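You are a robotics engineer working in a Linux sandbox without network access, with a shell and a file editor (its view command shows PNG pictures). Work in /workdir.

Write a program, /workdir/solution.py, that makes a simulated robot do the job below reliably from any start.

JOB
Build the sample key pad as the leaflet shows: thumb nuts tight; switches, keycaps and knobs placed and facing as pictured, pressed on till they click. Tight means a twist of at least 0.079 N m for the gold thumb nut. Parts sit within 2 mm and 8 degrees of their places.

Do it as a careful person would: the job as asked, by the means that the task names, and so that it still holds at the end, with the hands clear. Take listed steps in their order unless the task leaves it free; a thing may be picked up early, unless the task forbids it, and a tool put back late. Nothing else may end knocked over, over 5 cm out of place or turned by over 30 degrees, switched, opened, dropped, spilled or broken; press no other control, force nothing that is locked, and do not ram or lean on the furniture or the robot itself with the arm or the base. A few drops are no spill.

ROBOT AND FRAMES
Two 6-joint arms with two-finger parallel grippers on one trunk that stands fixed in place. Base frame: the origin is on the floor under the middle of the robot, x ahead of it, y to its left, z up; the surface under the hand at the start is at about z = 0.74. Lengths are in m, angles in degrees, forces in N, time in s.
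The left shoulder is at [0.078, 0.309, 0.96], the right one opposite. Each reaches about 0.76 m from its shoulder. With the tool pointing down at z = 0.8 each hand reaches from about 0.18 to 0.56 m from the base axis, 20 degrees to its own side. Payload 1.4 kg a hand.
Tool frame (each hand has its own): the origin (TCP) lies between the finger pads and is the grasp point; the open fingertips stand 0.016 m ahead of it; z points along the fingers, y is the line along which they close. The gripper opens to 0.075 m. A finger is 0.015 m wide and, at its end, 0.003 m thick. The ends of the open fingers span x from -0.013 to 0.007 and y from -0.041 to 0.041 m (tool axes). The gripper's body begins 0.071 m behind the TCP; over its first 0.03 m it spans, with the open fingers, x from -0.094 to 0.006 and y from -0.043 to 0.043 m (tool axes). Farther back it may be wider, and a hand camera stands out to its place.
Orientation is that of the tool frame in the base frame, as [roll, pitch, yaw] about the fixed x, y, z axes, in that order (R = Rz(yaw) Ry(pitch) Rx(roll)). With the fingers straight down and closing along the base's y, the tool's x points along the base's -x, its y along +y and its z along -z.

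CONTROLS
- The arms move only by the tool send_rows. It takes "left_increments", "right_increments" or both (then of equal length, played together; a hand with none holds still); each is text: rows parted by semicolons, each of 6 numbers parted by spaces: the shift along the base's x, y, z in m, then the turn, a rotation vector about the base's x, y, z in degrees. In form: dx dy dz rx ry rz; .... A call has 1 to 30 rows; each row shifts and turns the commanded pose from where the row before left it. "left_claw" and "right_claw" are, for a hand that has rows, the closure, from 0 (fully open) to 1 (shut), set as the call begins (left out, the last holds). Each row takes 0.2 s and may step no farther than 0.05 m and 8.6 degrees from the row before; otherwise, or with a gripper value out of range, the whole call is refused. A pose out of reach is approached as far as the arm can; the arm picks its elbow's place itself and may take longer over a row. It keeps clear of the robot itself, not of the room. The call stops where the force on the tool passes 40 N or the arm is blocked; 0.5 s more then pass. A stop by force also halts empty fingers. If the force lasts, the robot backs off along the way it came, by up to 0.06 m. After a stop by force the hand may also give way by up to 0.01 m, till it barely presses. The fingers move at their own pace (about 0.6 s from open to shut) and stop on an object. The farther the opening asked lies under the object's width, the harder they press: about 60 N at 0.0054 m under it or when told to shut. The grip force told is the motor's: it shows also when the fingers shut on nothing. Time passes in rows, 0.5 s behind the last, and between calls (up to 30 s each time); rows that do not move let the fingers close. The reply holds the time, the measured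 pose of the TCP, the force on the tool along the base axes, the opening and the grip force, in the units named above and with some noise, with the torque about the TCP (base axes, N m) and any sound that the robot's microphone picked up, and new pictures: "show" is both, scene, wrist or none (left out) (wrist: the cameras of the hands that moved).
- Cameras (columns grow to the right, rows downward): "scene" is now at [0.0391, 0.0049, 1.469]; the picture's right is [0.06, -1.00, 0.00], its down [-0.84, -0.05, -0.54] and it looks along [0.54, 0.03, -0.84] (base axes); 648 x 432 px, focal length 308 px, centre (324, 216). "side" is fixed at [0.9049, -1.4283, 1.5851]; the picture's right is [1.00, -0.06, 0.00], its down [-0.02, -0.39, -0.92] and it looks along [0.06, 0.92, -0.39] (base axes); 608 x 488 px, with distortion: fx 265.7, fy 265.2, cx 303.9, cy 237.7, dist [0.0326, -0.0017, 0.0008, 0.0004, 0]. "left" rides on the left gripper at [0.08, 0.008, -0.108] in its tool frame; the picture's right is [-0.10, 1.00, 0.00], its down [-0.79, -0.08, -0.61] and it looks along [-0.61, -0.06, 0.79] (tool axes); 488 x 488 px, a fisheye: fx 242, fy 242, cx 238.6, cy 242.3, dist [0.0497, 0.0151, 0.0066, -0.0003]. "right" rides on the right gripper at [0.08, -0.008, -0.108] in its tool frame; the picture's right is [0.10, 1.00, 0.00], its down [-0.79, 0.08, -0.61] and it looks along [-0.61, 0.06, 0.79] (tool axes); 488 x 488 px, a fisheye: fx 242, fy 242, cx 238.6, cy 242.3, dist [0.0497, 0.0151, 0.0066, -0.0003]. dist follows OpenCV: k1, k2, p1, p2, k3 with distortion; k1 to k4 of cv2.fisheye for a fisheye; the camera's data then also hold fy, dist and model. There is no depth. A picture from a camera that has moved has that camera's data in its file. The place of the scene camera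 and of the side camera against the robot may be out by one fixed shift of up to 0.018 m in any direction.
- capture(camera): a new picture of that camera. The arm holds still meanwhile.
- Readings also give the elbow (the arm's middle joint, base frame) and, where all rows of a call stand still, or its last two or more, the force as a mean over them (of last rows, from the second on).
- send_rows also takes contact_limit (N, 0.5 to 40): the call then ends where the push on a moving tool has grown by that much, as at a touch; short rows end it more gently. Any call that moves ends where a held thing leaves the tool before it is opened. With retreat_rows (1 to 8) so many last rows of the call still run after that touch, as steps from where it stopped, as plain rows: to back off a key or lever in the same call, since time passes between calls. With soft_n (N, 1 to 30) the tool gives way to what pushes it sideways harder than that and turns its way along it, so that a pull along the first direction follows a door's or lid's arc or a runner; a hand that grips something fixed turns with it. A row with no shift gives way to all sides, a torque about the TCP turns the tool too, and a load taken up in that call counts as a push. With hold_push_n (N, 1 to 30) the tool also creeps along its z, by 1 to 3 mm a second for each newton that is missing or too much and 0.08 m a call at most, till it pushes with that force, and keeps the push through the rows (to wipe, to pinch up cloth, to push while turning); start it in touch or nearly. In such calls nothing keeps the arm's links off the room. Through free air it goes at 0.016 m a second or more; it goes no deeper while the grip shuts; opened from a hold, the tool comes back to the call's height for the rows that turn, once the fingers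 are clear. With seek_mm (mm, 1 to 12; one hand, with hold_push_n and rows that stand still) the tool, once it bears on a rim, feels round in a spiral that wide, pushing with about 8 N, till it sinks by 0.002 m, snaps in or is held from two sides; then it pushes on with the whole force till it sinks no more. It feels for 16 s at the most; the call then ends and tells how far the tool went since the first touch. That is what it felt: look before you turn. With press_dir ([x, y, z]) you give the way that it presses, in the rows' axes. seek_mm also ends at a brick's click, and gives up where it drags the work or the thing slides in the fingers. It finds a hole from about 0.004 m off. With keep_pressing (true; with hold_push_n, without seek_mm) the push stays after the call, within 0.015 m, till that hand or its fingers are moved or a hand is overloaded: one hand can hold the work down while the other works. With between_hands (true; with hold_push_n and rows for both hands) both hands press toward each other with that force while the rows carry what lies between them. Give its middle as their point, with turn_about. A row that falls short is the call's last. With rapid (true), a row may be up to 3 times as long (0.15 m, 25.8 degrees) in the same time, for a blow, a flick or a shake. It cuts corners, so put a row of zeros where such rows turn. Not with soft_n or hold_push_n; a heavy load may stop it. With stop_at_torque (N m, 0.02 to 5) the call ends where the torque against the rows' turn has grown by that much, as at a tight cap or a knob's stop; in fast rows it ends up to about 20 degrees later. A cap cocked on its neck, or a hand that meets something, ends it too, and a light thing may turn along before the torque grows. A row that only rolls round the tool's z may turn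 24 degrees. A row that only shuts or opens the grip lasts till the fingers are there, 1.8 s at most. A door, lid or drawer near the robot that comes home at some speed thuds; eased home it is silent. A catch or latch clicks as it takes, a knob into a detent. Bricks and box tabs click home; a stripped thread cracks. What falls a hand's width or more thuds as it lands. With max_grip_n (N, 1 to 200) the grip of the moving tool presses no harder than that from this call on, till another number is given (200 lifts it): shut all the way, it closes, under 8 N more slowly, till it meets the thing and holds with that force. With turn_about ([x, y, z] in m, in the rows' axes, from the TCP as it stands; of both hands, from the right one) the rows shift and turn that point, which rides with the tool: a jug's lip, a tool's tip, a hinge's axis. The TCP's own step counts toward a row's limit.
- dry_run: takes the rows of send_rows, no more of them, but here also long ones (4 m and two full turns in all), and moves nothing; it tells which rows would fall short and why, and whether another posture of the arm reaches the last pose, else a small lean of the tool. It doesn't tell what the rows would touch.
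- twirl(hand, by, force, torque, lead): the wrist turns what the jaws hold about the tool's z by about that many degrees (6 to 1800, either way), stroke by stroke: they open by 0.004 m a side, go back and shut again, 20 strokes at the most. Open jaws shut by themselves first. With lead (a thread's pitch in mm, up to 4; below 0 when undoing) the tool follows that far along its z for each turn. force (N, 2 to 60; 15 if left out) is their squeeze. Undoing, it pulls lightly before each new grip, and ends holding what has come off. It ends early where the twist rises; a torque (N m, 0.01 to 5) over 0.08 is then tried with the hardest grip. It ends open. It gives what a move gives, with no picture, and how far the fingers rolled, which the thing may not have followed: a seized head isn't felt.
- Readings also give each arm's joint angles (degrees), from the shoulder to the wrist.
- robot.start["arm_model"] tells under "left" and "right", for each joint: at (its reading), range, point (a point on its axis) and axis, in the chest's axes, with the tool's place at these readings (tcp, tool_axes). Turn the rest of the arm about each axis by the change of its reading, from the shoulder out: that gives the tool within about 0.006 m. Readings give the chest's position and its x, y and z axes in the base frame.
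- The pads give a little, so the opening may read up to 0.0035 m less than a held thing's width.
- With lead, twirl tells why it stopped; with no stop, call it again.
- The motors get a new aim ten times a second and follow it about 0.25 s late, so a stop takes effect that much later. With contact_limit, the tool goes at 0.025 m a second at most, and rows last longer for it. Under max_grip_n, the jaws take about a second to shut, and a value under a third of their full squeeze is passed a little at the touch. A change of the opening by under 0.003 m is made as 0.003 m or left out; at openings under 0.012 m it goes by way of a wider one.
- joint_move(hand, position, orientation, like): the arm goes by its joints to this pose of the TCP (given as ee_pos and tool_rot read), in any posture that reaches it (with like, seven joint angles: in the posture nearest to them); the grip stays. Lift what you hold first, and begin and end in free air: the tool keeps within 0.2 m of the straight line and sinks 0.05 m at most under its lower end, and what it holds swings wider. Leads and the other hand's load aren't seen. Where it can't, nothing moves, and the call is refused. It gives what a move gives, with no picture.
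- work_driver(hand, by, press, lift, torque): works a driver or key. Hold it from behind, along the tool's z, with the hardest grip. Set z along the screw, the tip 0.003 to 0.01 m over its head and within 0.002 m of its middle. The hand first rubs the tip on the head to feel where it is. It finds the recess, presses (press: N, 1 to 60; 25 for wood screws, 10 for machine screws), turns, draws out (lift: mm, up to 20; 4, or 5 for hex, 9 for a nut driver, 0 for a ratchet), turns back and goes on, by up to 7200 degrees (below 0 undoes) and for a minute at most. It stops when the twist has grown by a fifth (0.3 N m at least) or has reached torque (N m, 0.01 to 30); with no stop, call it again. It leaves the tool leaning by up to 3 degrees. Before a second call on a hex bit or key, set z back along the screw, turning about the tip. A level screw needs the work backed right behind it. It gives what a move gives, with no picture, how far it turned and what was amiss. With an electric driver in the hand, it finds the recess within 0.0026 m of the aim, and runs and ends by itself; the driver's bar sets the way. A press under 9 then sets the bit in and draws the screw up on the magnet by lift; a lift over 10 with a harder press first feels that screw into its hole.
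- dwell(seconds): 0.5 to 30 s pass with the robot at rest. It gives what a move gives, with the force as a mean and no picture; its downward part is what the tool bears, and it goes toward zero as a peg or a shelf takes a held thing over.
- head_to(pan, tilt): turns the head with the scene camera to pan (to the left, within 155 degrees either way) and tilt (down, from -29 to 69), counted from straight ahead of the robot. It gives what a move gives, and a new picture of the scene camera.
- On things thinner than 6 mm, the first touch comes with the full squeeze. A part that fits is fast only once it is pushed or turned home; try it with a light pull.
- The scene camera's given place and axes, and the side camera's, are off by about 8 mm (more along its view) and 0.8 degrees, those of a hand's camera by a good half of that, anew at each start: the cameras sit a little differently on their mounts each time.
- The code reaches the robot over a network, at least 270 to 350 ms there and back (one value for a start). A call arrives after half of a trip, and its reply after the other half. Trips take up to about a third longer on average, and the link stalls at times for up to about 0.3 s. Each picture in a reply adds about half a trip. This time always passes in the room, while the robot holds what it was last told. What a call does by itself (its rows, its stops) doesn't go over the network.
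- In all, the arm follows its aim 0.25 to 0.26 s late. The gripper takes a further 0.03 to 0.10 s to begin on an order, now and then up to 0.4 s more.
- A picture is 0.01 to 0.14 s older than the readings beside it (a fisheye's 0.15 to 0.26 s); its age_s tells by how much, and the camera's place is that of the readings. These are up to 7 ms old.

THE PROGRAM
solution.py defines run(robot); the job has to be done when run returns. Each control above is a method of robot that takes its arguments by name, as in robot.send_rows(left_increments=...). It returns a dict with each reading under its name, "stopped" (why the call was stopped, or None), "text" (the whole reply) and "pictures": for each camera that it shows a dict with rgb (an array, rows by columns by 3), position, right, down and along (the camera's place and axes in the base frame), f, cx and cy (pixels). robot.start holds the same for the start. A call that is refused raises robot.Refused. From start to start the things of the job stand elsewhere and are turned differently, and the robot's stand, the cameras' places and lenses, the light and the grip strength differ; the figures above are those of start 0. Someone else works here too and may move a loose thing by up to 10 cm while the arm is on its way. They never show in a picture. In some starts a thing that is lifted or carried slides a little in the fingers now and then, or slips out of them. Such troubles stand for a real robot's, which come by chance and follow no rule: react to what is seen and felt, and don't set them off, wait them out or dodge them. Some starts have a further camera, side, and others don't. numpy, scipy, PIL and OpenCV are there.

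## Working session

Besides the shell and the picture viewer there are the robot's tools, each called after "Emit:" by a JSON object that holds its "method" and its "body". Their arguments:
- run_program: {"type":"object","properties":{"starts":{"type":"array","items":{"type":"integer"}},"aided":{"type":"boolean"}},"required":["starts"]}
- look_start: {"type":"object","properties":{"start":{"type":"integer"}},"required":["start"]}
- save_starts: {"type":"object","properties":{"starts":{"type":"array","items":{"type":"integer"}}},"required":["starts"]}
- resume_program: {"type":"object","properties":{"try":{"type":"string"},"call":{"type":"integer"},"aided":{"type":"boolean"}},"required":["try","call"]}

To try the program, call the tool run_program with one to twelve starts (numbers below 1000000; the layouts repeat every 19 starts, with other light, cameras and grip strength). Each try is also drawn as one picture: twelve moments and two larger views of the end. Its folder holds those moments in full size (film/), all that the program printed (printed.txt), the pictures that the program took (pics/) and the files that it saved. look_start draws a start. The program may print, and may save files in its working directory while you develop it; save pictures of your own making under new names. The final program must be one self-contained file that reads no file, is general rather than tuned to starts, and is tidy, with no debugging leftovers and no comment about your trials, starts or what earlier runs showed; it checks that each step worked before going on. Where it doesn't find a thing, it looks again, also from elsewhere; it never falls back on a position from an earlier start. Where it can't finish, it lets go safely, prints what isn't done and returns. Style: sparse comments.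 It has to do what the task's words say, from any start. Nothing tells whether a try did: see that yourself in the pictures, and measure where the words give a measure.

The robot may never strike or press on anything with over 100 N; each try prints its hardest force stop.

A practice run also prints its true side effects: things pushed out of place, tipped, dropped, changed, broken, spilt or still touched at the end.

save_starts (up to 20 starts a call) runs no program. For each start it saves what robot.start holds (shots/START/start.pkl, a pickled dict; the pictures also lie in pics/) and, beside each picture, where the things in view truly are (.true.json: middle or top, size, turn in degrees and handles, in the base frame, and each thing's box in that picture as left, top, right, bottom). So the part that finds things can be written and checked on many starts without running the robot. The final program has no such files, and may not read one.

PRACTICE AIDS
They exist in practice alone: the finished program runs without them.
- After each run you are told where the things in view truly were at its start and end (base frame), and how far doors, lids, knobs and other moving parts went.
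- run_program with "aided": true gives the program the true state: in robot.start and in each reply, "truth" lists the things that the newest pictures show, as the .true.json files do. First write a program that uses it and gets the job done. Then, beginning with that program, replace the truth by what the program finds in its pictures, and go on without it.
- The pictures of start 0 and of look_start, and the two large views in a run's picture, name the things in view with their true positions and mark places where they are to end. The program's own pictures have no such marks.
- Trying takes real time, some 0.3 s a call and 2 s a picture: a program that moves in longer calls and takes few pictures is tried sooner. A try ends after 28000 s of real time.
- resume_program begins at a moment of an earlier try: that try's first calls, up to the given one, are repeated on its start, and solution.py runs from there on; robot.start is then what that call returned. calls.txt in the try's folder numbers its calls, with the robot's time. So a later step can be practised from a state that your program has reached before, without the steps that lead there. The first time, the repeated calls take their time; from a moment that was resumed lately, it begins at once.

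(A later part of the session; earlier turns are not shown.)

Emit:
{"method": "run_program", "body": {"starts": [264,265,266,267,268,269,270,271,272,273,274,275], "aided": true}}

```text
start 264: the program ran to its end; ended at 863 s after 454 calls; force stops 0; side effects: none; picture: runs/072_start264/film.png
truly, at the start (base frame, m): key pad base middle [0.41, 0.171, 0.755], turned 77.0 degrees; key pad board middle [0.656, 0.364, 0.75], turned -82.0 degrees; switch plate middle [0.558, 0.298, 0.756], turned -89.0 degrees; gold thumb nut middle [0.367, 0.022, 0.747], turned -169.0 degrees; plain silver knob middle [0.537, -0.315, 0.748], turned -76.0 degrees; gold thumb nut middle [0.618, 0.14, 0.747], turned -107.0 degrees; plain silver knob middle [0.628, 0.052, 0.748], turned -100.0 degrees; red key switch middle [0.484, 0.099, 0.748], turned 5.0 degrees; brown key switch middle [0.542, 0.094, 0.748], turned 57.0 degrees; blue key switch middle [0.326, 0.094, 0.748], turned 65.0 degrees; yellow key switch middle [0.583, 0.082, 0.748], turned 167.0 degrees; white back keycap middle [0.308, 0.002, 0.745], turned -83.0 degrees; green play keycap middle [0.37, -0.076, 0.745], turned -26.0 degrees; orange pause keycap middle [0.501, -0.007, 0.745], turned -62.0 degrees; grey skip keycap middle [0.676, -0.258, 0.745], turned -34.0 degrees; battery cover middle [0.495, -0.665, 0.82], turned -90.0 degrees
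truly, at the end (base frame, m): key pad base middle [0.377, 0.053, 0.755], turned -90.0 degrees; key pad board middle [0.377, 0.053, 0.766], turned -90.0 degrees; switch plate middle [0.377, 0.052, 0.76], turned -90.0 degrees; gold thumb nut middle [0.463, 0.025, 0.747], turned 178.0 degrees; plain silver knob middle [0.537, -0.315, 0.748], turned -76.0 degrees; gold thumb nut middle [0.618, 0.14, 0.747], turned -107.0 degrees; plain silver knob middle [0.37, 0.239, 0.748], turned -117.0 degrees; red key switch middle [0.484, 0.099, 0.748], turned 5.0 degrees; brown key switch middle [0.542, 0.094, 0.748], turned 57.0 degrees; blue key switch middle [0.319, 0.092, 0.748], turned 67.0 degrees; yellow key switch middle [0.583, 0.082, 0.748], turned 167.0 degrees; white back keycap middle [0.308, 0.002, 0.745], turned -83.0 degrees; green play keycap middle [0.37, -0.076, 0.745], turned -26.0 degrees; orange pause keycap middle [0.463, 0.152, 0.745], turned 180.0 degrees; grey skip keycap middle [0.676, -0.258, 0.745], turned -34.0 degrees; battery cover middle [0.495, -0.665, 0.82], turned -90.0 degrees
long OK
small OK
small OK
calls 454 pictures 205 sim 862.2 MB 181 cpu 81 real 1045

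start 265: the program ran to its end; ended at 869 s after 446 calls; force stops 0; side effects: wkey back is still touched; picture: runs/072_start265/film.png
truly, at the start (base frame, m): key pad base middle [0.305, 0.241, 0.755], turned -46.0 degrees; key pad board middle [0.342, 0.038, 0.75], turned -152.0 degrees; switch plate middle [0.488, 0.266, 0.752], turned -86.0 degrees; gold thumb nut middle [0.489, 0.076, 0.747], turned -26.0 degrees; plain silver knob middle [0.373, -0.119, 0.748], turned -146.0 degrees; gold thumb nut middle [0.289, -0.073, 0.747], turned 110.0 degrees; plain silver knob middle [0.293, -0.219, 0.748], turned 144.0 degrees; red key switch middle [0.496, -0.021, 0.748], turned -132.0 degrees; brown key switch middle [0.628, -0.161, 0.748], turned 176.0 degrees; blue key switch middle [0.541, -0.22, 0.748], turned -1.0 degrees; yellow key switch middle [0.465, -0.056, 0.748], turned -75.0 degrees; white back keycap middle [0.583, -0.17, 0.745], turned -106.0 degrees; green play keycap middle [0.619, -0.254, 0.745], turned -42.0 degrees; orange pause keycap middle [0.368, -0.229, 0.745], turned 167.0 degrees; grey skip keycap middle [0.553, -0.297, 0.745], turned -142.0 degrees; battery cover middle [0.445, -0.715, 0.82], turned -90.0 degrees
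truly, at the end (base frame, m): key pad base middle [0.323, -0.003, 0.755], turned -75.0 degrees; key pad board middle [0.322, -0.002, 0.766], turned -75.0 degrees; switch plate middle [0.322, -0.003, 0.76], turned -75.0 degrees; gold thumb nut middle [0.489, 0.076, 0.747], turned -26.0 degrees; plain silver knob middle [0.373, -0.119, 0.748], turned -146.0 degrees; gold thumb nut middle [0.289, -0.073, 0.747], turned 110.0 degrees; plain silver knob middle [0.293, -0.219, 0.748], turned 144.0 degrees; red key switch middle [0.496, -0.021, 0.748], turned -132.0 degrees; brown key switch middle [0.628, -0.161, 0.748], turned 176.0 degrees; blue key switch middle [0.541, -0.22, 0.748], turned -1.0 degrees; yellow key switch middle [0.465, -0.056, 0.748], turned -75.0 degrees; white back keycap middle [0.301, -0.265, 0.939], turned 89.0 degrees; green play keycap middle [0.619, -0.254, 0.745], turned -42.0 degrees; orange pause keycap middle [0.368, -0.229, 0.745], turned 167.0 degrees; grey skip keycap middle [0.553, -0.297, 0.745], turned -142.0 degrees; corroded grey battery middle [0.56, -0.51, 0.766], turned -90.0 degrees
long OK
small FAILED
small FAILED
calls 446 pictures 224 sim 868.7 MB 186 cpu 118 real 1026

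start 266: the program ran to its end; ended at 691 s after 349 calls; force stops 0; side effects: wkey nut0 is still touched; picture: runs/072_start266/film.png
truly, at the start (base frame, m): key pad base middle [0.454, 0.014, 0.755], turned -9.0 degrees; key pad board middle [0.417, 0.297, 0.752], turned -115.0 degrees; switch plate middle [0.582, 0.289, 0.758], turned -89.0 degrees; gold thumb nut middle [0.418, -0.159, 0.747], turned 106.0 degrees; plain silver knob middle [0.54, -0.168, 0.748], turned -33.0 degrees; gold thumb nut middle [0.605, -0.203, 0.747], turned -24.0 degrees; plain silver knob middle [0.396, -0.222, 0.748], turned -45.0 degrees; red key switch middle [0.69, -0.264, 0.748], turned -80.0 degrees; brown key switch middle [0.584, -0.06, 0.748], turned 172.0 degrees; blue key switch middle [0.351, -0.207, 0.748], turned 69.0 degrees; yellow key switch middle [0.682, -0.153, 0.748], turned 113.0 degrees; white back keycap middle [0.667, 0.056, 0.745], turned 68.0 degrees; green play keycap middle [0.518, 0.192, 0.745], turned -55.0 degrees; orange pause keycap middle [0.607, 0.101, 0.745], turned -157.0 degrees; grey skip keycap middle [0.485, -0.274, 0.745], turned 59.0 degrees; corroded grey battery middle [0.61, -0.46, 0.766], turned -90.0 degrees
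truly, at the end (base frame, m): key pad base middle [0.301, -0.003, 0.755], turned -90.0 degrees; key pad board middle [0.302, -0.004, 0.766], turned -90.0 degrees; switch plate middle [0.302, -0.003, 0.76], turned -90.0 degrees; gold thumb nut middle [0.44, 0.101, 0.748], turned -60.0 degrees; plain silver knob middle [0.54, -0.168, 0.748], turned -33.0 degrees; gold thumb nut middle [0.605, -0.203, 0.747], turned -24.0 degrees; plain silver knob middle [0.396, -0.222, 0.748], turned -45.0 degrees; red key switch middle [0.69, -0.264, 0.748], turned -80.0 degrees; brown key switch middle [0.584, -0.06, 0.748], turned 172.0 degrees; blue key switch middle [0.351, -0.207, 0.748], turned 69.0 degrees; yellow key switch middle [0.682, -0.153, 0.748], turned 113.0 degrees; white back keycap middle [0.667, 0.056, 0.745], turned 68.0 degrees; green play keycap middle [0.518, 0.192, 0.745], turned -55.0 degrees; orange pause keycap middle [0.607, 0.101, 0.745], turned -157.0 degrees; grey skip keycap middle [0.485, -0.274, 0.745], turned 59.0 degrees; battery cover middle [0.495, -0.665, 0.82], turned -90.0 degrees
long OK
small FAILED
small FAILED
calls 349 pictures 149 sim 690.5 MB 175 cpu 68 real 894

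start 267: the program ran to its end; ended at 836 s after 458 calls; force stops 0; side effects: none; picture: runs/072_start267/film.png
truly, at the start (base frame, m): key pad base middle [0.376, 0.066, 0.755], turned -3.0 degrees; key pad board middle [0.398, 0.402, 0.753], turned 88.0 degrees; switch plate middle [0.488, 0.346, 0.746], turned -92.0 degrees; gold thumb nut middle [0.504, 0.207, 0.747], turned 48.0 degrees; plain silver knob middle [0.533, -0.024, 0.748], turned -116.0 degrees; gold thumb nut middle [0.559, -0.092, 0.747], turned 26.0 degrees; plain silver knob middle [0.339, -0.196, 0.748], turned 109.0 degrees; red key switch middle [0.585, -0.186, 0.748], turned -145.0 degrees; brown key switch middle [0.573, 0.1, 0.748], turned -84.0 degrees; blue key switch middle [0.533, 0.132, 0.748], turned 81.0 degrees; yellow key switch middle [0.444, 0.183, 0.748], turned 158.0 degrees; white back keycap middle [0.269, -0.197, 0.745], turned 121.0 degrees; green play keycap middle [0.405, 0.253, 0.745], turned 6.0 degrees; orange pause keycap middle [0.382, 0.196, 0.745], turned 136.0 degrees; grey skip keycap middle [0.36, -0.009, 0.745], turned -54.0 degrees; leaflet middle [0.755, 0.146, 0.873], turned -92.0 degrees
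truly, at the end (base frame, m): key pad base middle [0.323, 0.001, 0.755], turned -90.0 degrees; key pad board middle [0.322, 0.002, 0.766], turned -90.0 degrees; switch plate middle [0.322, 0.001, 0.76], turned -90.0 degrees; gold thumb nut middle [0.504, 0.207, 0.747], turned 48.0 degrees; plain silver knob middle [0.3, -0.388, 0.748], turned -104.0 degrees; gold thumb nut middle [0.559, -0.092, 0.747], turned 26.0 degrees; plain silver knob middle [0.339, -0.196, 0.748], turned 109.0 degrees; red key switch middle [0.585, -0.186, 0.748], turned -145.0 degrees; brown key switch middle [0.573, 0.1, 0.748], turned -84.0 degrees; blue key switch middle [0.533, 0.132, 0.748], turned 81.0 degrees; yellow key switch middle [0.444, 0.183, 0.748], turned 158.0 degrees; white back keycap middle [0.269, -0.197, 0.745], turned 121.0 degrees; green play keycap middle [0.405, 0.253, 0.745], turned 6.0 degrees; orange pause keycap middle [0.345, 0.261, 0.745], turned 179.0 degrees; grey skip keycap middle [0.462, 0.136, 0.745], turned 0.0 degrees; battery cover middle [0.445, -0.615, 0.82], turned -90.0 degrees
long OK
small OK
small OK
calls 458 pictures 210 sim 835.7 MB 181 cpu 82 real 993

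start 268: the program ran to its end; ended at 848 s after 459 calls; force stops 0; side effects: wkey knob1 is still touched; picture: runs/072_start268/film.png
truly, at the start (base frame, m): key pad base middle [0.49, 0.041, 0.755], turned -95.0 degrees; key pad board middle [0.358, 0.063, 0.755], turned 120.0 degrees; switch plate middle [0.533, 0.252, 0.758], turned -93.0 degrees; gold thumb nut middle [0.465, 0.166, 0.747], turned 81.0 degrees; plain silver knob middle [0.233, -0.081, 0.748], turned 71.0 degrees; gold thumb nut middle [0.551, 0.016, 0.747], turned 142.0 degrees; plain silver knob middle [0.582, -0.036, 0.748], turned 60.0 degrees; red key switch middle [0.56, -0.141, 0.748], turned 76.0 degrees; brown key switch middle [0.283, -0.228, 0.748], turned 21.0 degrees; blue key switch middle [0.254, -0.137, 0.748], turned 173.0 degrees; yellow key switch middle [0.569, -0.241, 0.748], turned -118.0 degrees; white back keycap middle [0.378, 0.091, 0.745], turned 129.0 degrees; green play keycap middle [0.325, -0.115, 0.745], turned -11.0 degrees; orange pause keycap middle [0.575, 0.085, 0.745], turned -74.0 degrees; grey skip keycap middle [0.411, 0.034, 0.745], turned 71.0 degrees
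truly, at the end (base frame, m): key pad base middle [0.326, 0.008, 0.755], turned -85.0 degrees; key pad board middle [0.325, 0.009, 0.766], turned -85.0 degrees; switch plate middle [0.326, 0.009, 0.76], turned -85.0 degrees; gold thumb nut middle [0.465, 0.166, 0.747], turned 81.0 degrees; plain silver knob middle [0.233, -0.081, 0.748], turned 71.0 degrees; gold thumb nut middle [0.551, 0.016, 0.747], turned 142.0 degrees; plain silver knob middle [0.452, 0.064, 0.75], turned -83.0 degrees; red key switch middle [0.56, -0.141, 0.748], turned 76.0 degrees; brown key switch middle [0.283, -0.228, 0.748], turned 21.0 degrees; blue key switch middle [0.254, -0.137, 0.748], turned 173.0 degrees; yellow key switch middle [0.361, -0.243, 0.748], turned 179.0 degrees; white back keycap middle [0.39, 0.091, 0.745], turned 123.0 degrees; green play keycap middle [0.325, -0.115, 0.745], turned -11.0 degrees; orange pause keycap middle [0.575, 0.085, 0.745], turned -74.0 degrees; grey skip keycap middle [0.411, 0.034, 0.745], turned 71.0 degrees; leaflet middle [0.784, -0.068, 0.873], turned -84.0 degrees
long OK
small OK
small FAILED
calls 459 pictures 219 sim 848.1 MB 184 cpu 77 real 985

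start 269: the program ran to its end; ended at 1240 s after 684 calls; force stops 0; side effects: none; picture: runs/072_start269/film.png
truly, at the start (base frame, m): key pad base middle [0.475, 0.131, 0.755], turned -82.0 degrees; key pad board middle [0.347, 0.288, 0.75], turned -68.0 degrees; switch plate middle [0.516, 0.35, 0.758], turned -92.0 degrees; gold thumb nut middle [0.397, 0.109, 0.747], turned -91.0 degrees; plain silver knob middle [0.571, -0.11, 0.748], turned 73.0 degrees; gold thumb nut middle [0.572, -0.049, 0.747], turned 154.0 degrees; plain silver knob middle [0.618, 0.091, 0.748], turned -164.0 degrees; red key switch middle [0.26, -0.146, 0.748], turned -67.0 degrees; brown key switch middle [0.301, -0.062, 0.748], turned -121.0 degrees; blue key switch middle [0.603, 0.044, 0.748], turned -10.0 degrees; yellow key switch middle [0.395, -0.219, 0.748], turned -109.0 degrees; white back keycap middle [0.332, 0.152, 0.745], turned 46.0 degrees; green play keycap middle [0.285, 0.0, 0.745], turned -143.0 degrees; orange pause keycap middle [0.543, 0.004, 0.745], turned 100.0 degrees; grey skip keycap middle [0.305, 0.097, 0.745], turned -178.0 degrees; leaflet middle [0.784, 0.234, 0.873], turned -78.0 degrees
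truly, at the end (base frame, m): key pad base middle [0.343, -0.019, 0.755], turned -80.0 degrees; key pad board middle [0.343, -0.02, 0.766], turned -80.0 degrees; switch plate middle [0.343, -0.02, 0.76], turned -80.0 degrees; gold thumb nut middle [0.397, 0.109, 0.747], turned -91.0 degrees; plain silver knob middle [0.571, -0.11, 0.748], turned 73.0 degrees; gold thumb nut middle [0.572, -0.049, 0.747], turned 154.0 degrees; plain silver knob middle [0.643, 0.13, 0.749], turned -106.0 degrees; red key switch middle [0.172, -0.243, 0.748], turned -97.0 degrees; brown key switch middle [0.294, -0.064, 0.748], turned -117.0 degrees; blue key switch middle [0.603, 0.044, 0.748], turned -10.0 degrees; yellow key switch middle [0.395, -0.219, 0.748], turned -109.0 degrees; white back keycap middle [0.332, 0.152, 0.745], turned 46.0 degrees; green play keycap middle [0.285, -0.001, 0.745], turned -142.0 degrees; orange pause keycap middle [0.543, 0.004, 0.745], turned 100.0 degrees; grey skip keycap middle [0.305, 0.097, 0.745], turned -178.0 degrees; leaflet middle [0.784, 0.234, 0.873], turned -78.0 degrees
long OK
small FAILED
small FAILED
calls 684 pictures 391 sim 1238.8 MB 187 cpu 143 real 1323

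start 270: the program ran to its end; ended at 656 s after 364 calls; force stops 0; side effects: none; picture: runs/072_start270/film.png
truly, at the start (base frame, m): key pad base middle [0.48, 0.135, 0.755], turned -90.0 degrees; key pad board middle [0.394, 0.345, 0.753], turned 26.0 degrees; switch plate middle [0.53, 0.36, 0.758], turned -90.0 degrees; gold thumb nut middle [0.601, -0.184, 0.747], turned 32.0 degrees; plain silver knob middle [0.6, 0.168, 0.748], turned -76.0 degrees; gold thumb nut middle [0.34, 0.165, 0.747], turned -59.0 degrees; plain silver knob middle [0.488, -0.144, 0.748], turned 105.0 degrees; red key switch middle [0.508, -0.014, 0.748], turned -140.0 degrees; brown key switch middle [0.394, 0.168, 0.748], turned -75.0 degrees; blue key switch middle [0.406, -0.008, 0.752], turned -12.0 degrees; yellow key switch middle [0.534, 0.23, 0.748], turned -142.0 degrees; white back keycap middle [0.34, 0.117, 0.745], turned 156.0 degrees; green play keycap middle [0.363, 0.043, 0.745], turned -159.0 degrees; orange pause keycap middle [0.616, -0.048, 0.745], turned -33.0 degrees; grey skip keycap middle [0.625, -0.147, 0.745], turned 170.0 degrees; corroded grey battery middle [0.56, -0.41, 0.766], turned -90.0 degrees
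truly, at the end (base frame, m): key pad base middle [0.318, -0.014, 0.755], turned -90.0 degrees; key pad board middle [0.318, -0.015, 0.766], turned -91.0 degrees; switch plate middle [0.318, -0.015, 0.76], turned -91.0 degrees; gold thumb nut middle [0.601, -0.184, 0.747], turned 32.0 degrees; plain silver knob middle [0.6, 0.168, 0.748], turned -76.0 degrees; gold thumb nut middle [0.45, 0.165, 0.747], turned -44.0 degrees; plain silver knob middle [0.488, -0.144, 0.748], turned 105.0 degrees; red key switch middle [0.508, -0.014, 0.748], turned -140.0 degrees; brown key switch middle [0.394, 0.168, 0.748], turned -75.0 degrees; blue key switch middle [0.406, -0.008, 0.752], turned -12.0 degrees; yellow key switch middle [0.534, 0.23, 0.748], turned -142.0 degrees; white back keycap middle [0.34, 0.117, 0.745], turned 156.0 degrees; green play keycap middle [0.414, 0.119, 0.745], turned -1.0 degrees; orange pause keycap middle [0.616, -0.048, 0.745], turned -33.0 degrees; grey skip keycap middle [0.625, -0.147, 0.745], turned 170.0 degrees; battery cover middle [0.445, -0.615, 0.82], turned -90.0 degrees
long OK
small OK
small OK
calls 364 pictures 173 sim 655.2 MB 180 cpu 77 real 840

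start 271: the program ran to its end; ended at 1300 s after 719 calls; force stops 0; side effects: none; picture: runs/072_start271/film.png
truly, at the start (base frame, m): key pad base middle [0.549, -0.017, 0.755], turned -175.0 degrees; key pad board middle [0.347, -0.017, 0.75], turned -46.0 degrees; switch plate middle [0.493, 0.251, 0.758], turned -72.0 degrees; gold thumb nut middle [0.49, -0.09, 0.747], turned -151.0 degrees; plain silver knob middle [0.559, -0.346, 0.748], turned -26.0 degrees; gold thumb nut middle [0.541, -0.139, 0.747], turned 42.0 degrees; plain silver knob middle [0.614, -0.135, 0.748], turned -61.0 degrees; brown key switch middle [0.486, -0.277, 0.748], turned -167.0 degrees; blue key switch middle [0.518, 0.043, 0.748], turned 142.0 degrees; yellow key switch middle [0.598, -0.254, 0.748], turned 108.0 degrees; white back keycap middle [0.475, -0.329, 0.745], turned 124.0 degrees; green play keycap middle [0.291, -0.061, 0.745], turned 151.0 degrees; orange pause keycap middle [0.52, -0.217, 0.745], turned -102.0 degrees; grey skip keycap middle [0.561, -0.177, 0.745], turned 135.0 degrees; battery cover middle [0.445, -0.715, 0.82], turned -90.0 degrees; red thumb nut middle [0.445, -0.772, 0.842], turned -90.0 degrees
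truly, at the end (base frame, m): key pad base middle [0.345, -0.004, 0.755], turned 90.0 degrees; key pad board middle [0.345, -0.003, 0.766], turned 90.0 degrees; switch plate middle [0.39, -0.013, 0.762], turned 138.0 degrees; gold thumb nut middle [0.477, -0.099, 0.747], turned -133.0 degrees; plain silver knob middle [0.559, -0.346, 0.748], turned -26.0 degrees; gold thumb nut middle [0.541, -0.139, 0.747], turned 42.0 degrees; plain silver knob middle [0.614, -0.135, 0.748], turned -61.0 degrees; red key switch middle [0.699, -0.229, 0.748], turned -24.0 degrees; brown key switch middle [0.486, -0.277, 0.748], turned -167.0 degrees; blue key switch middle [0.518, 0.043, 0.748], turned 142.0 degrees; yellow key switch middle [0.598, -0.254, 0.748], turned 108.0 degrees; white back keycap middle [0.475, -0.329, 0.745], turned 124.0 degrees; green play keycap middle [0.291, -0.061, 0.745], turned 151.0 degrees; orange pause keycap middle [0.52, -0.217, 0.745], turned -102.0 degrees; grey skip keycap middle [0.561, -0.177, 0.745], turned 135.0 degrees; battery cover middle [0.445, -0.715, 0.82], turned -90.0 degrees
calls 719 pictures 427 sim 1300.3 MB 196 cpu 129 real 1389

start 272: the program ran to its end; ended at 1026 s after 546 calls; force stops 0; side effects: wkey knob1 is still touched; picture: runs/072_start272/film.png
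truly, at the start (base frame, m): key pad base middle [0.341, 0.095, 0.755], turned -76.0 degrees; key pad board middle [0.365, 0.278, 0.753], turned -179.0 degrees; switch plate middle [0.518, 0.269, 0.758], turned -89.0 degrees; gold thumb nut middle [0.446, 0.113, 0.747], turned -104.0 degrees; plain silver knob middle [0.502, -0.121, 0.748], turned 87.0 degrees; gold thumb nut middle [0.6, 0.013, 0.747], turned -134.0 degrees; plain silver knob middle [0.342, -0.146, 0.748], turned -100.0 degrees; red key switch middle [0.534, -0.164, 0.748], turned -14.0 degrees; brown key switch middle [0.533, 0.125, 0.748], turned -152.0 degrees; blue key switch middle [0.506, -0.026, 0.748], turned -50.0 degrees; yellow key switch middle [0.389, -0.026, 0.748], turned 92.0 degrees; white back keycap middle [0.562, 0.014, 0.745], turned -8.0 degrees; green play keycap middle [0.443, -0.056, 0.745], turned 171.0 degrees; orange pause keycap middle [0.56, -0.325, 0.745], turned -114.0 degrees; grey skip keycap middle [0.429, 0.071, 0.745], turned -54.0 degrees; battery cover middle [0.445, -0.715, 0.82], turned -90.0 degrees
truly, at the end (base frame, m): key pad base middle [0.319, 0.0, 0.755], turned -89.0 degrees; key pad board middle [0.32, 0.001, 0.766], turned -89.0 degrees; switch plate middle [0.274, -0.008, 0.749], turned -89.0 degrees; gold thumb nut middle [0.446, 0.113, 0.747], turned -104.0 degrees; plain silver knob middle [0.502, -0.121, 0.748], turned 87.0 degrees; gold thumb nut middle [0.6, 0.013, 0.747], turned -134.0 degrees; plain silver knob middle [0.376, -0.184, 0.785], turned 164.0 degrees; red key switch middle [0.534, -0.164, 0.748], turned -14.0 degrees; brown key switch middle [0.533, 0.125, 0.748], turned -152.0 degrees; blue key switch middle [0.381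, -0.291, 0.748], turned 1.0 degrees; yellow key switch middle [0.389, -0.026, 0.748], turned 92.0 degrees; white back keycap middle [0.562, 0.014, 0.745], turned -8.0 degrees; green play keycap middle [0.443, -0.056, 0.745], turned 171.0 degrees; orange pause keycap middle [0.56, -0.325, 0.745], turned -114.0 degrees; grey skip keycap middle [0.429, 0.071, 0.745], turned -54.0 degrees; corroded grey battery middle [0.56, -0.51, 0.766], turned -90.0 degrees
long FAILED
small OK
small FAILED
calls 546 pictures 302 sim 1026.3 MB 191 cpu 115 real 1178

start 273: the program ran to its end; ended at 1304 s after 752 calls; force stops 0; side effects: none; picture: runs/072_start273/film.png
truly, at the start (base frame, m): key pad base middle [0.524, 0.117, 0.755], turned -2.0 degrees; key pad board middle [0.339, 0.186, 0.75], turned 95.0 degrees; switch plate middle [0.524, 0.264, 0.758], turned -93.0 degrees; gold thumb nut middle [0.649, -0.028, 0.747], turned 103.0 degrees; plain silver knob middle [0.444, -0.034, 0.748], turned 36.0 degrees; gold thumb nut middle [0.581, -0.228, 0.747], turned -99.0 degrees; plain silver knob middle [0.532, -0.161, 0.748], turned 17.0 degrees; red key switch middle [0.275, 0.034, 0.748], turned -54.0 degrees; brown key switch middle [0.619, 0.056, 0.748], turned -172.0 degrees; blue key switch middle [0.656, -0.254, 0.748], turned 60.0 degrees; yellow key switch middle [0.7, -0.274, 0.748], turned -60.0 degrees; white back keycap middle [0.402, 0.007, 0.745], turned 97.0 degrees; green play keycap middle [0.371, -0.136, 0.745], turned 79.0 degrees; orange pause keycap middle [0.564, 0.014, 0.745], turned 9.0 degrees; grey skip keycap middle [0.546, -0.257, 0.745], turned -66.0 degrees; battery cover middle [0.445, -0.715, 0.82],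 turned -90.0 degrees
truly, at the end (base frame, m): key pad base middle [0.323, -0.019, 0.755], turned -90.0 degrees; key pad board middle [0.323, -0.018, 0.766], turned -90.0 degrees; switch plate middle [0.263, -0.049, 0.742], turned -80.0 degrees; gold thumb nut middle [0.649, -0.028, 0.747], turned 103.0 degrees; plain silver knob middle [0.444, -0.034, 0.748], turned 36.0 degrees; gold thumb nut middle [0.581, -0.228, 0.747], turned -99.0 degrees; plain silver knob middle [0.532, -0.161, 0.748], turned 17.0 degrees; red key switch middle [0.289, 0.035, 0.748], turned -77.0 degrees; brown key switch middle [0.619, 0.056, 0.748], turned -172.0 degrees; blue key switch middle [0.656, -0.254, 0.748], turned 60.0 degrees; yellow key switch middle [0.7, -0.274, 0.748], turned -60.0 degrees; white back keycap middle [0.402, 0.007, 0.745], turned 97.0 degrees; green play keycap middle [0.371, -0.136, 0.745], turned 79.0 degrees; orange pause keycap middle [0.564, 0.014, 0.745], turned 9.0 degrees; grey skip keycap middle [0.546, -0.257, 0.745], turned -66.0 degrees
calls 752 pictures 443 sim 1304.0 MB 192 cpu 126 real 1398

start 274: the program ran to its end; ended at 1304 s after 734 calls; force stops 0; side effects: none; picture: runs/072_start274/film.png
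truly, at the start (base frame, m): key pad base middle [0.435, 0.22, 0.755], turned 152.0 degrees; key pad board middle [0.413, 0.471, 0.76], turned 90.0 degrees; switch plate middle [0.522, 0.456, 0.758], turned -106.0 degrees; gold thumb nut middle [0.314, 0.15, 0.747], turned -112.0 degrees; plain silver knob middle [0.59, 0.312, 0.748], turned 174.0 degrees; gold thumb nut middle [0.344, -0.066, 0.747], turned 173.0 degrees; plain silver knob middle [0.622, 0.094, 0.748], turned 5.0 degrees; red key switch middle [0.543, 0.12, 0.748], turned -37.0 degrees; brown key switch middle [0.428, 0.328, 0.748], turned 112.0 degrees; blue key switch middle [0.561, -0.135, 0.748], turned -147.0 degrees; yellow key switch middle [0.384, -0.055, 0.747], turned -89.0 degrees; white back keycap middle [0.475, -0.104, 0.745], turned -24.0 degrees; green play keycap middle [0.359, 0.056, 0.745], turned 114.0 degrees; orange pause keycap middle [0.484, 0.066, 0.745], turned -14.0 degrees; grey skip keycap middle [0.578, 0.253, 0.745], turned -161.0 degrees; corroded grey battery middle [0.56, -0.31, 0.766], turned -90.0 degrees
truly, at the end (base frame, m): key pad base middle [0.33, -0.001, 0.755], turned 90.0 degrees; key pad board middle [0.33, -0.001, 0.766], turned 90.0 degrees; switch plate middle [0.352, -0.033, 0.764], turned 46.0 degrees; gold thumb nut middle [0.314, 0.15, 0.747], turned -112.0 degrees; plain silver knob middle [0.59, 0.312, 0.748], turned 174.0 degrees; gold thumb nut middle [0.494, -0.046, 0.747], turned -123.0 degrees; plain silver knob middle [0.622, 0.094, 0.748], turned 5.0 degrees; red key switch middle [0.543, 0.12, 0.748], turned -37.0 degrees; brown key switch middle [0.428, 0.328, 0.748], turned 112.0 degrees; blue key switch middle [0.561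, -0.135, 0.748], turned -147.0 degrees; yellow key switch middle [0.384, -0.055, 0.747], turned -89.0 degrees; white back keycap middle [0.475, -0.104, 0.745], turned -24.0 degrees; green play keycap middle [0.502, 0.001, 0.745], turned 58.0 degrees; orange pause keycap middle [0.484, 0.066, 0.745], turned -14.0 degrees; grey skip keycap middle [0.578, 0.253, 0.745], turned -161.0 degrees; corroded grey battery middle [0.56, -0.31, 0.766], turned -90.0 degrees
calls 734 pictures 444 sim 1303.4 MB 190 cpu 106 real 1334

start 275: the program ran to its end; ended at 1303 s after 753 calls; force stops 0; side effects: none; picture: runs/072_start275/film.png
truly, at the start (base frame, m): key pad base middle [0.53, 0.085, 0.755], turned -90.0 degrees; key pad board middle [0.372, 0.176, 0.75], turned -179.0 degrees; switch plate middle [0.568, 0.312, 0.758], turned -89.0 degrees; gold thumb nut middle [0.447, 0.075, 0.747], turned 5.0 degrees; plain silver knob middle [0.428, 0.129, 0.748], turned 152.0 degrees; gold thumb nut middle [0.391, -0.043, 0.747], turned 144.0 degrees; plain silver knob middle [0.559, -0.075, 0.748], turned 78.0 degrees; red key switch middle [0.453, 0.034, 0.748], turned 174.0 degrees; brown key switch middle [0.386, 0.019, 0.748], turned -71.0 degrees; yellow key switch middle [0.42, -0.083, 0.748], turned -109.0 degrees; white back keycap middle [0.603, -0.266, 0.745], turned -99.0 degrees; green play keycap middle [0.54, -0.169, 0.745], turned 146.0 degrees; orange pause keycap middle [0.593, 0.005, 0.745], turned -105.0 degrees; grey skip keycap middle [0.347, 0.094, 0.745], turned -108.0 degrees; leaflet middle [0.759, 0.158, 0.873], turned -94.0 degrees; corroded grey battery middle [0.61, -0.46, 0.766], turned -90.0 degrees
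truly, at the end (base frame, m): key pad base middle [0.341, -0.03, 0.755], turned -90.0 degrees; key pad board middle [0.34, -0.03, 0.766], turned -90.0 degrees; switch plate middle [0.372, -0.01, 0.765], turned -46.0 degrees; plain silver knob middle [0.428, 0.129, 0.748], turned 152.0 degrees; plain silver knob middle [0.559, -0.075, 0.748], turned 78.0 degrees; red key switch middle [0.453, 0.034, 0.748], turned 174.0 degrees; blue key switch middle [0.6, -0.045, 0.748], turned -117.0 degrees; white back keycap middle [0.603, -0.266, 0.745], turned -99.0 degrees; green play keycap middle [0.54, -0.169, 0.745], turned 146.0 degrees; orange pause keycap middle [0.593, 0.005, 0.745], turned -105.0 degrees; grey skip keycap middle [0.347, 0.094, 0.745], turned -108.0 degrees; leaflet middle [0.759, 0.158, 0.873], turned -94.0 degrees; corroded grey battery middle [0.61, -0.46, 0.766], turned -90.0 degrees
calls 753 pictures 463 sim 1303.0 MB 191 cpu 122 real 1386
```

```bash
cd /workdir; for s in 271 272 273 274 275; do echo "== $s"; grep -E "DROPPED|STUCK|found|plan |CASE|CAP|grip (True|False)" runs/072_start$s/dev.txt | awk '/DROPPED plate/{p=1} p' | cut -c1-170 | sed 's/  */ /g' | awk 'NR<=9'; done
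```

```text
== 271
[181 372s] DROPPED plate [([0.307, -0.049, 0.762], 50.0, 12)] [([0.345, -0.004, 0.755], 90.0, 0)]
[181 372s] STUCK fumbled
[280 552s] found plate [ 0.3 -0.04 0.76] tilt 11 [([0.307, -0.049, 0.762], 50.0, 12)]
[280 552s] plan plate tilt 11 right at [300. -44. 777.] swing 4 tilt 11 clash 0 direct
[289 573s] grip True w 45.4 off [-1.2 -0.1 -0.1 -0.4 -0.4 0.1]
[294 583s] DROPPED plate [([0.39, -0.013, 0.762], 138.0, 12)] [([0.345, -0.004, 0.755], 90.0, 0)]
[294 583s] STUCK fumbled
[332 648s] found plate [ 0.79 -0.18 0.68] tilt 58 [([0.39, -0.013, 0.762], 138.0, 12)]
[332 648s] plan NONE plate [ 0.79 -0.18 0.68] tilt 58
== 272
[132 264s] DROPPED plate [([0.278, -0.008, 0.752], -89.0, 25)] [([0.319, 0.0, 0.755], -89.0, 0)]
[132 264s] STUCK fumbled
[136 276s] found plate [ 0.27 -0.01 0.75] tilt 23 [([0.278, -0.008, 0.752], -89.0, 25)]
[136 276s] plan NONE plate [ 0.27 -0.01 0.75] tilt 23
[136 276s] STUCK no hand can get at the plate
[172 340s] STUCK the left arm was stopped on its way
[174 344s] STUCK the left arm was stopped on its way
[176 349s] STUCK the left arm was stopped on its way
[215 411s] found plate [ 0.27 -0.01 0.75] tilt 23 [([0.278, -0.008, 0.752], -89.0, 25)]
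== 273
[142 289s] DROPPED plate [([0.297, -0.001, 0.762], -126.0, 12)] [([0.323, -0.019, 0.755], -90.0, 0)]
[142 289s] STUCK fumbled
[183 359s] STUCK the left arm was stopped on its way
[273 513s] found plate [ 0.81 -0.11 0.7 ] tilt 42 [([0.297, -0.001, 0.762], -126.0, 12)]
[273 513s] plan NONE plate [ 0.81 -0.11 0.7 ] tilt 42
[273 513s] STUCK no hand can get at the plate
[418 752s] STUCK cannot find the plate
[451 806s] STUCK the left arm was stopped on its way
[467 831s] found plate [0.29 0.01 0.76] tilt 11 [([0.297, -0.001, 0.762], -126.0, 12)]
== 274
[159 316s] DROPPED plate [([0.352, -0.033, 0.764], 46.0, 8)] [([0.33, -0.001, 0.755], 90.0, 0)]
[159 316s] STUCK fumbled
[314 585s] STUCK cannot find the plate
[456 829s] STUCK cannot find the plate
[599 1072s] STUCK cannot find the plate
[734 1303s] TIME CAP
== 275
[158 325s] DROPPED plate [([0.372, -0.01, 0.765], -46.0, 12)] [([0.341, -0.03, 0.755], -90.0, 0)]
[158 325s] STUCK fumbled
[316 593s] STUCK cannot find the plate
[465 832s] STUCK cannot find the plate
[609 1064s] STUCK cannot find the plate
[753 1303s] TIME CAP
```

```bash
cd /workdir; grep -h -B1 "stopped on its way" runs/072_start27[23]/dev.txt | grep ">>" | cut -c1-260 | head -5; echo; grep -E "DROPPED|STUCK|found|plan |CASE|CAP|grip (True|False)" runs/072_start273/dev.txt | tail -n +14 | cut -c1-150 | sed 's/  */ /g' | head -8;  for s in 265 266 268 269 272; do echo "== $s"; awk '/CASE long/{p=1} p' runs/072_start$s/dev.txt | grep -E "DROPPED|STUCK|found|NONE|PINCH|CASE|>>|ERROR" | grep -v fumbled | cut -c1-170 | sed 's/  */ /g; s/\[(\[0.3[0-9]*, -\?0.0[0-9]*, 0.755\].*//' | awk '{k=$3$4$5$6; if(k!=l)print; l=k}' | head -9; done
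```

```text
[171 338s]    >> send_rows stopped in row 28 (left hand): the arm was blocked (hand on something outside); the commanded pose is now the measured one
[173 343s]    >> send_rows stopped in row 12 (left hand): the arm was blocked (hand on something outside); the commanded pose is now the measured one
[175 348s]    >> send_rows stopped in row 16 (left hand): the arm was blocked (hand on something outside); the commanded pose is now the measured one
[182 358s]    >> send_rows stopped in row 3 (left hand): the arm was blocked (hand on something outside); the commanded pose is now the measured one
[450 805s]    >> send_rows stopped in row 3 (left hand): the arm was blocked (hand on something outside); the commanded pose is now the measured one

[451 806s] STUCK the left arm was stopped on its way
[467 831s] found plate [0.29 0.01 0.76] tilt 11 [([0.297, -0.001, 0.762], -126.0, 12)]
[467 831s] plan plate tilt 11 right at [294. 6. 778.] swing 1 tilt 11 clash 0 direct
[479 858s] grip True w 45.4 off [ 0.8 0.1 -1.1 -0.1 -0.2 -0. ]
[484 866s] DROPPED plate [([0.263, -0.049, 0.742], -80.0, 0)] [([0.323, -0.019, 0.755], -90.0, 0)]
[484 866s] STUCK fumbled
[525 940s] STUCK the left arm was stopped on its way
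[527 944s] STUCK the left arm was stopped on its way
== 265
[356 694s] CASE long OK 
[386 749s] DROPPED white cap [([0.192, -0.117, 0.749], -145.0, 96)] 
[392 760s] found white cap [ 0.19 -0.12 0.75] tilt 88 [([0.192, -0.117, 0.749], -145.0, 96)]
[392 760s] plan NONE white cap [ 0.19 -0.12 0.75] tilt 88
[392 760s] PINCH right at [ 200. -123. 757.] swing -77 tilt 29 clash 0
[408 794s] found white cap [ 0.33 -0.27 0.75] tilt 175 [([0.329, -0.271, 0.752], 108.0, 89)]
[433 849s] >> send_rows right hand out of reach, approached as far as the arm can: row 21 (row 21: the arm would meet the robot's body; short by 0.002 m and 4.0 degree
[434 849s] STUCK the right arm was stopped on its way
[435 851s] >> send_rows right hand out of reach, approached as far as the arm can: row 3 (row 3: the arm would meet the robot's body; short by 0.001 m and 4.0 degrees)
== 266
[277 531s] CASE long OK 
[290 558s] DROPPED gold nut [([0.179, -0.014, 0.747], 81.0, 0), ([0.605, -0.203, 0.747], -24.0, 0)] 
[298 572s] >> send_rows right hand out of reach, approached as far as the arm can: row 6 (row 6: the arm would meet the robot's body; short by 0.003 m and 4.0 degrees)
[299 573s] STUCK the right arm was stopped on its way
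[300 574s] >> send_rows right hand out of reach, approached as far as the arm can: row 2 (row 2: the arm would meet the robot's body; short by 0.003 m and 4.0 degrees)
[301 575s] STUCK the right arm was stopped on its way
[302 576s] >> send_rows right hand out of reach, approached as far as the arm can: row 2 (row 2: the arm would meet the robot's body; short by 0.003 m and 4.0 degrees)
[303 577s] STUCK the right arm was stopped on its way
[318 608s] STUCK something is in the way of the gold nut
== 268
[335 619s] CASE long OK 
[364 674s] DROPPED yellow switch [([0.234, -0.169, 0.748], -155.0, 0)] 
[370 681s] found yellow switch [ 0.23 -0.17 0.75] tilt 0 [([0.234, -0.169, 0.748], -155.0, 0)]
[401 727s] CASE small yellow switch OK
[427 775s] DROPPED silver knob [([0.233, -0.081, 0.748], 71.0, 0), ([0.649, 0.04, 0.749], 109.0, 90)] 
[434 794s] found silver knob [0.64 0.05 0.75] tilt 88 [([0.233, -0.081, 0.748], 71.0, 0), ([0.649, 0.04, 0.749], 109.0, 90)]
[447 824s] STUCK something is in the way of the silver knob
[459 848s] CASE small silver knob FAILED
== 269
[415 753s] CASE long OK 
[444 805s] DROPPED red switch [([0.172, -0.243, 0.748], -97.0, 0)] 
[451 815s] >> send_rows right hand out of reach, approached as far as the arm can: row 4 (row 4: the arm would meet the robot's body; short by 0.004 m and 5.0 degrees)
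[452 816s] STUCK the right arm was stopped on its way
[453 818s] >> send_rows right hand out of reach, approached as far as the arm can: row 2 (row 2: the arm would meet the robot's body; short by 0.005 m and 6.0 degrees)
[454 819s] STUCK the right arm was stopped on its way
[455 820s] >> send_rows right hand out of reach, approached as far as the arm can: row 2 (row 2: the arm would meet the robot's body; short by 0.005 m and 6.0 degrees)
[456 821s] STUCK the right arm was stopped on its way
[456 821s] plan NONE red switch [ 0.16 -0.24 0.75] tilt 0
== 272
[377 694s] CASE long FAILED 
[396 740s] DROPPED blue switch [([0.203, -0.076, 0.748], -163.0, 90)] 
[402 750s] found blue switch [ 0.19 -0.08 0.75] tilt 95 [([0.203, -0.076, 0.748], -163.0, 90)]
[402 750s] plan NONE blue switch [ 0.19 -0.08 0.75] tilt 95
[402 750s] PINCH right at [197. -78. 757.] swing -72 tilt 30 clash 0
[439 813s] STUCK something is in the way of the blue switch
[481 895s] CASE small blue switch OK
[498 925s] DROPPED silver knob [([0.502, -0.121, 0.748], 87.0, 0), ([0.622, -0.224, 0.749], -120.0, 90)] 
[524 982s] found silver knob [ 0.6 -0.24 0.75] tilt 85 [([0.502, -0.121, 0.748], 87.0, 0), ([0.622, -0.224, 0.749], -120.0, 90)]
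```

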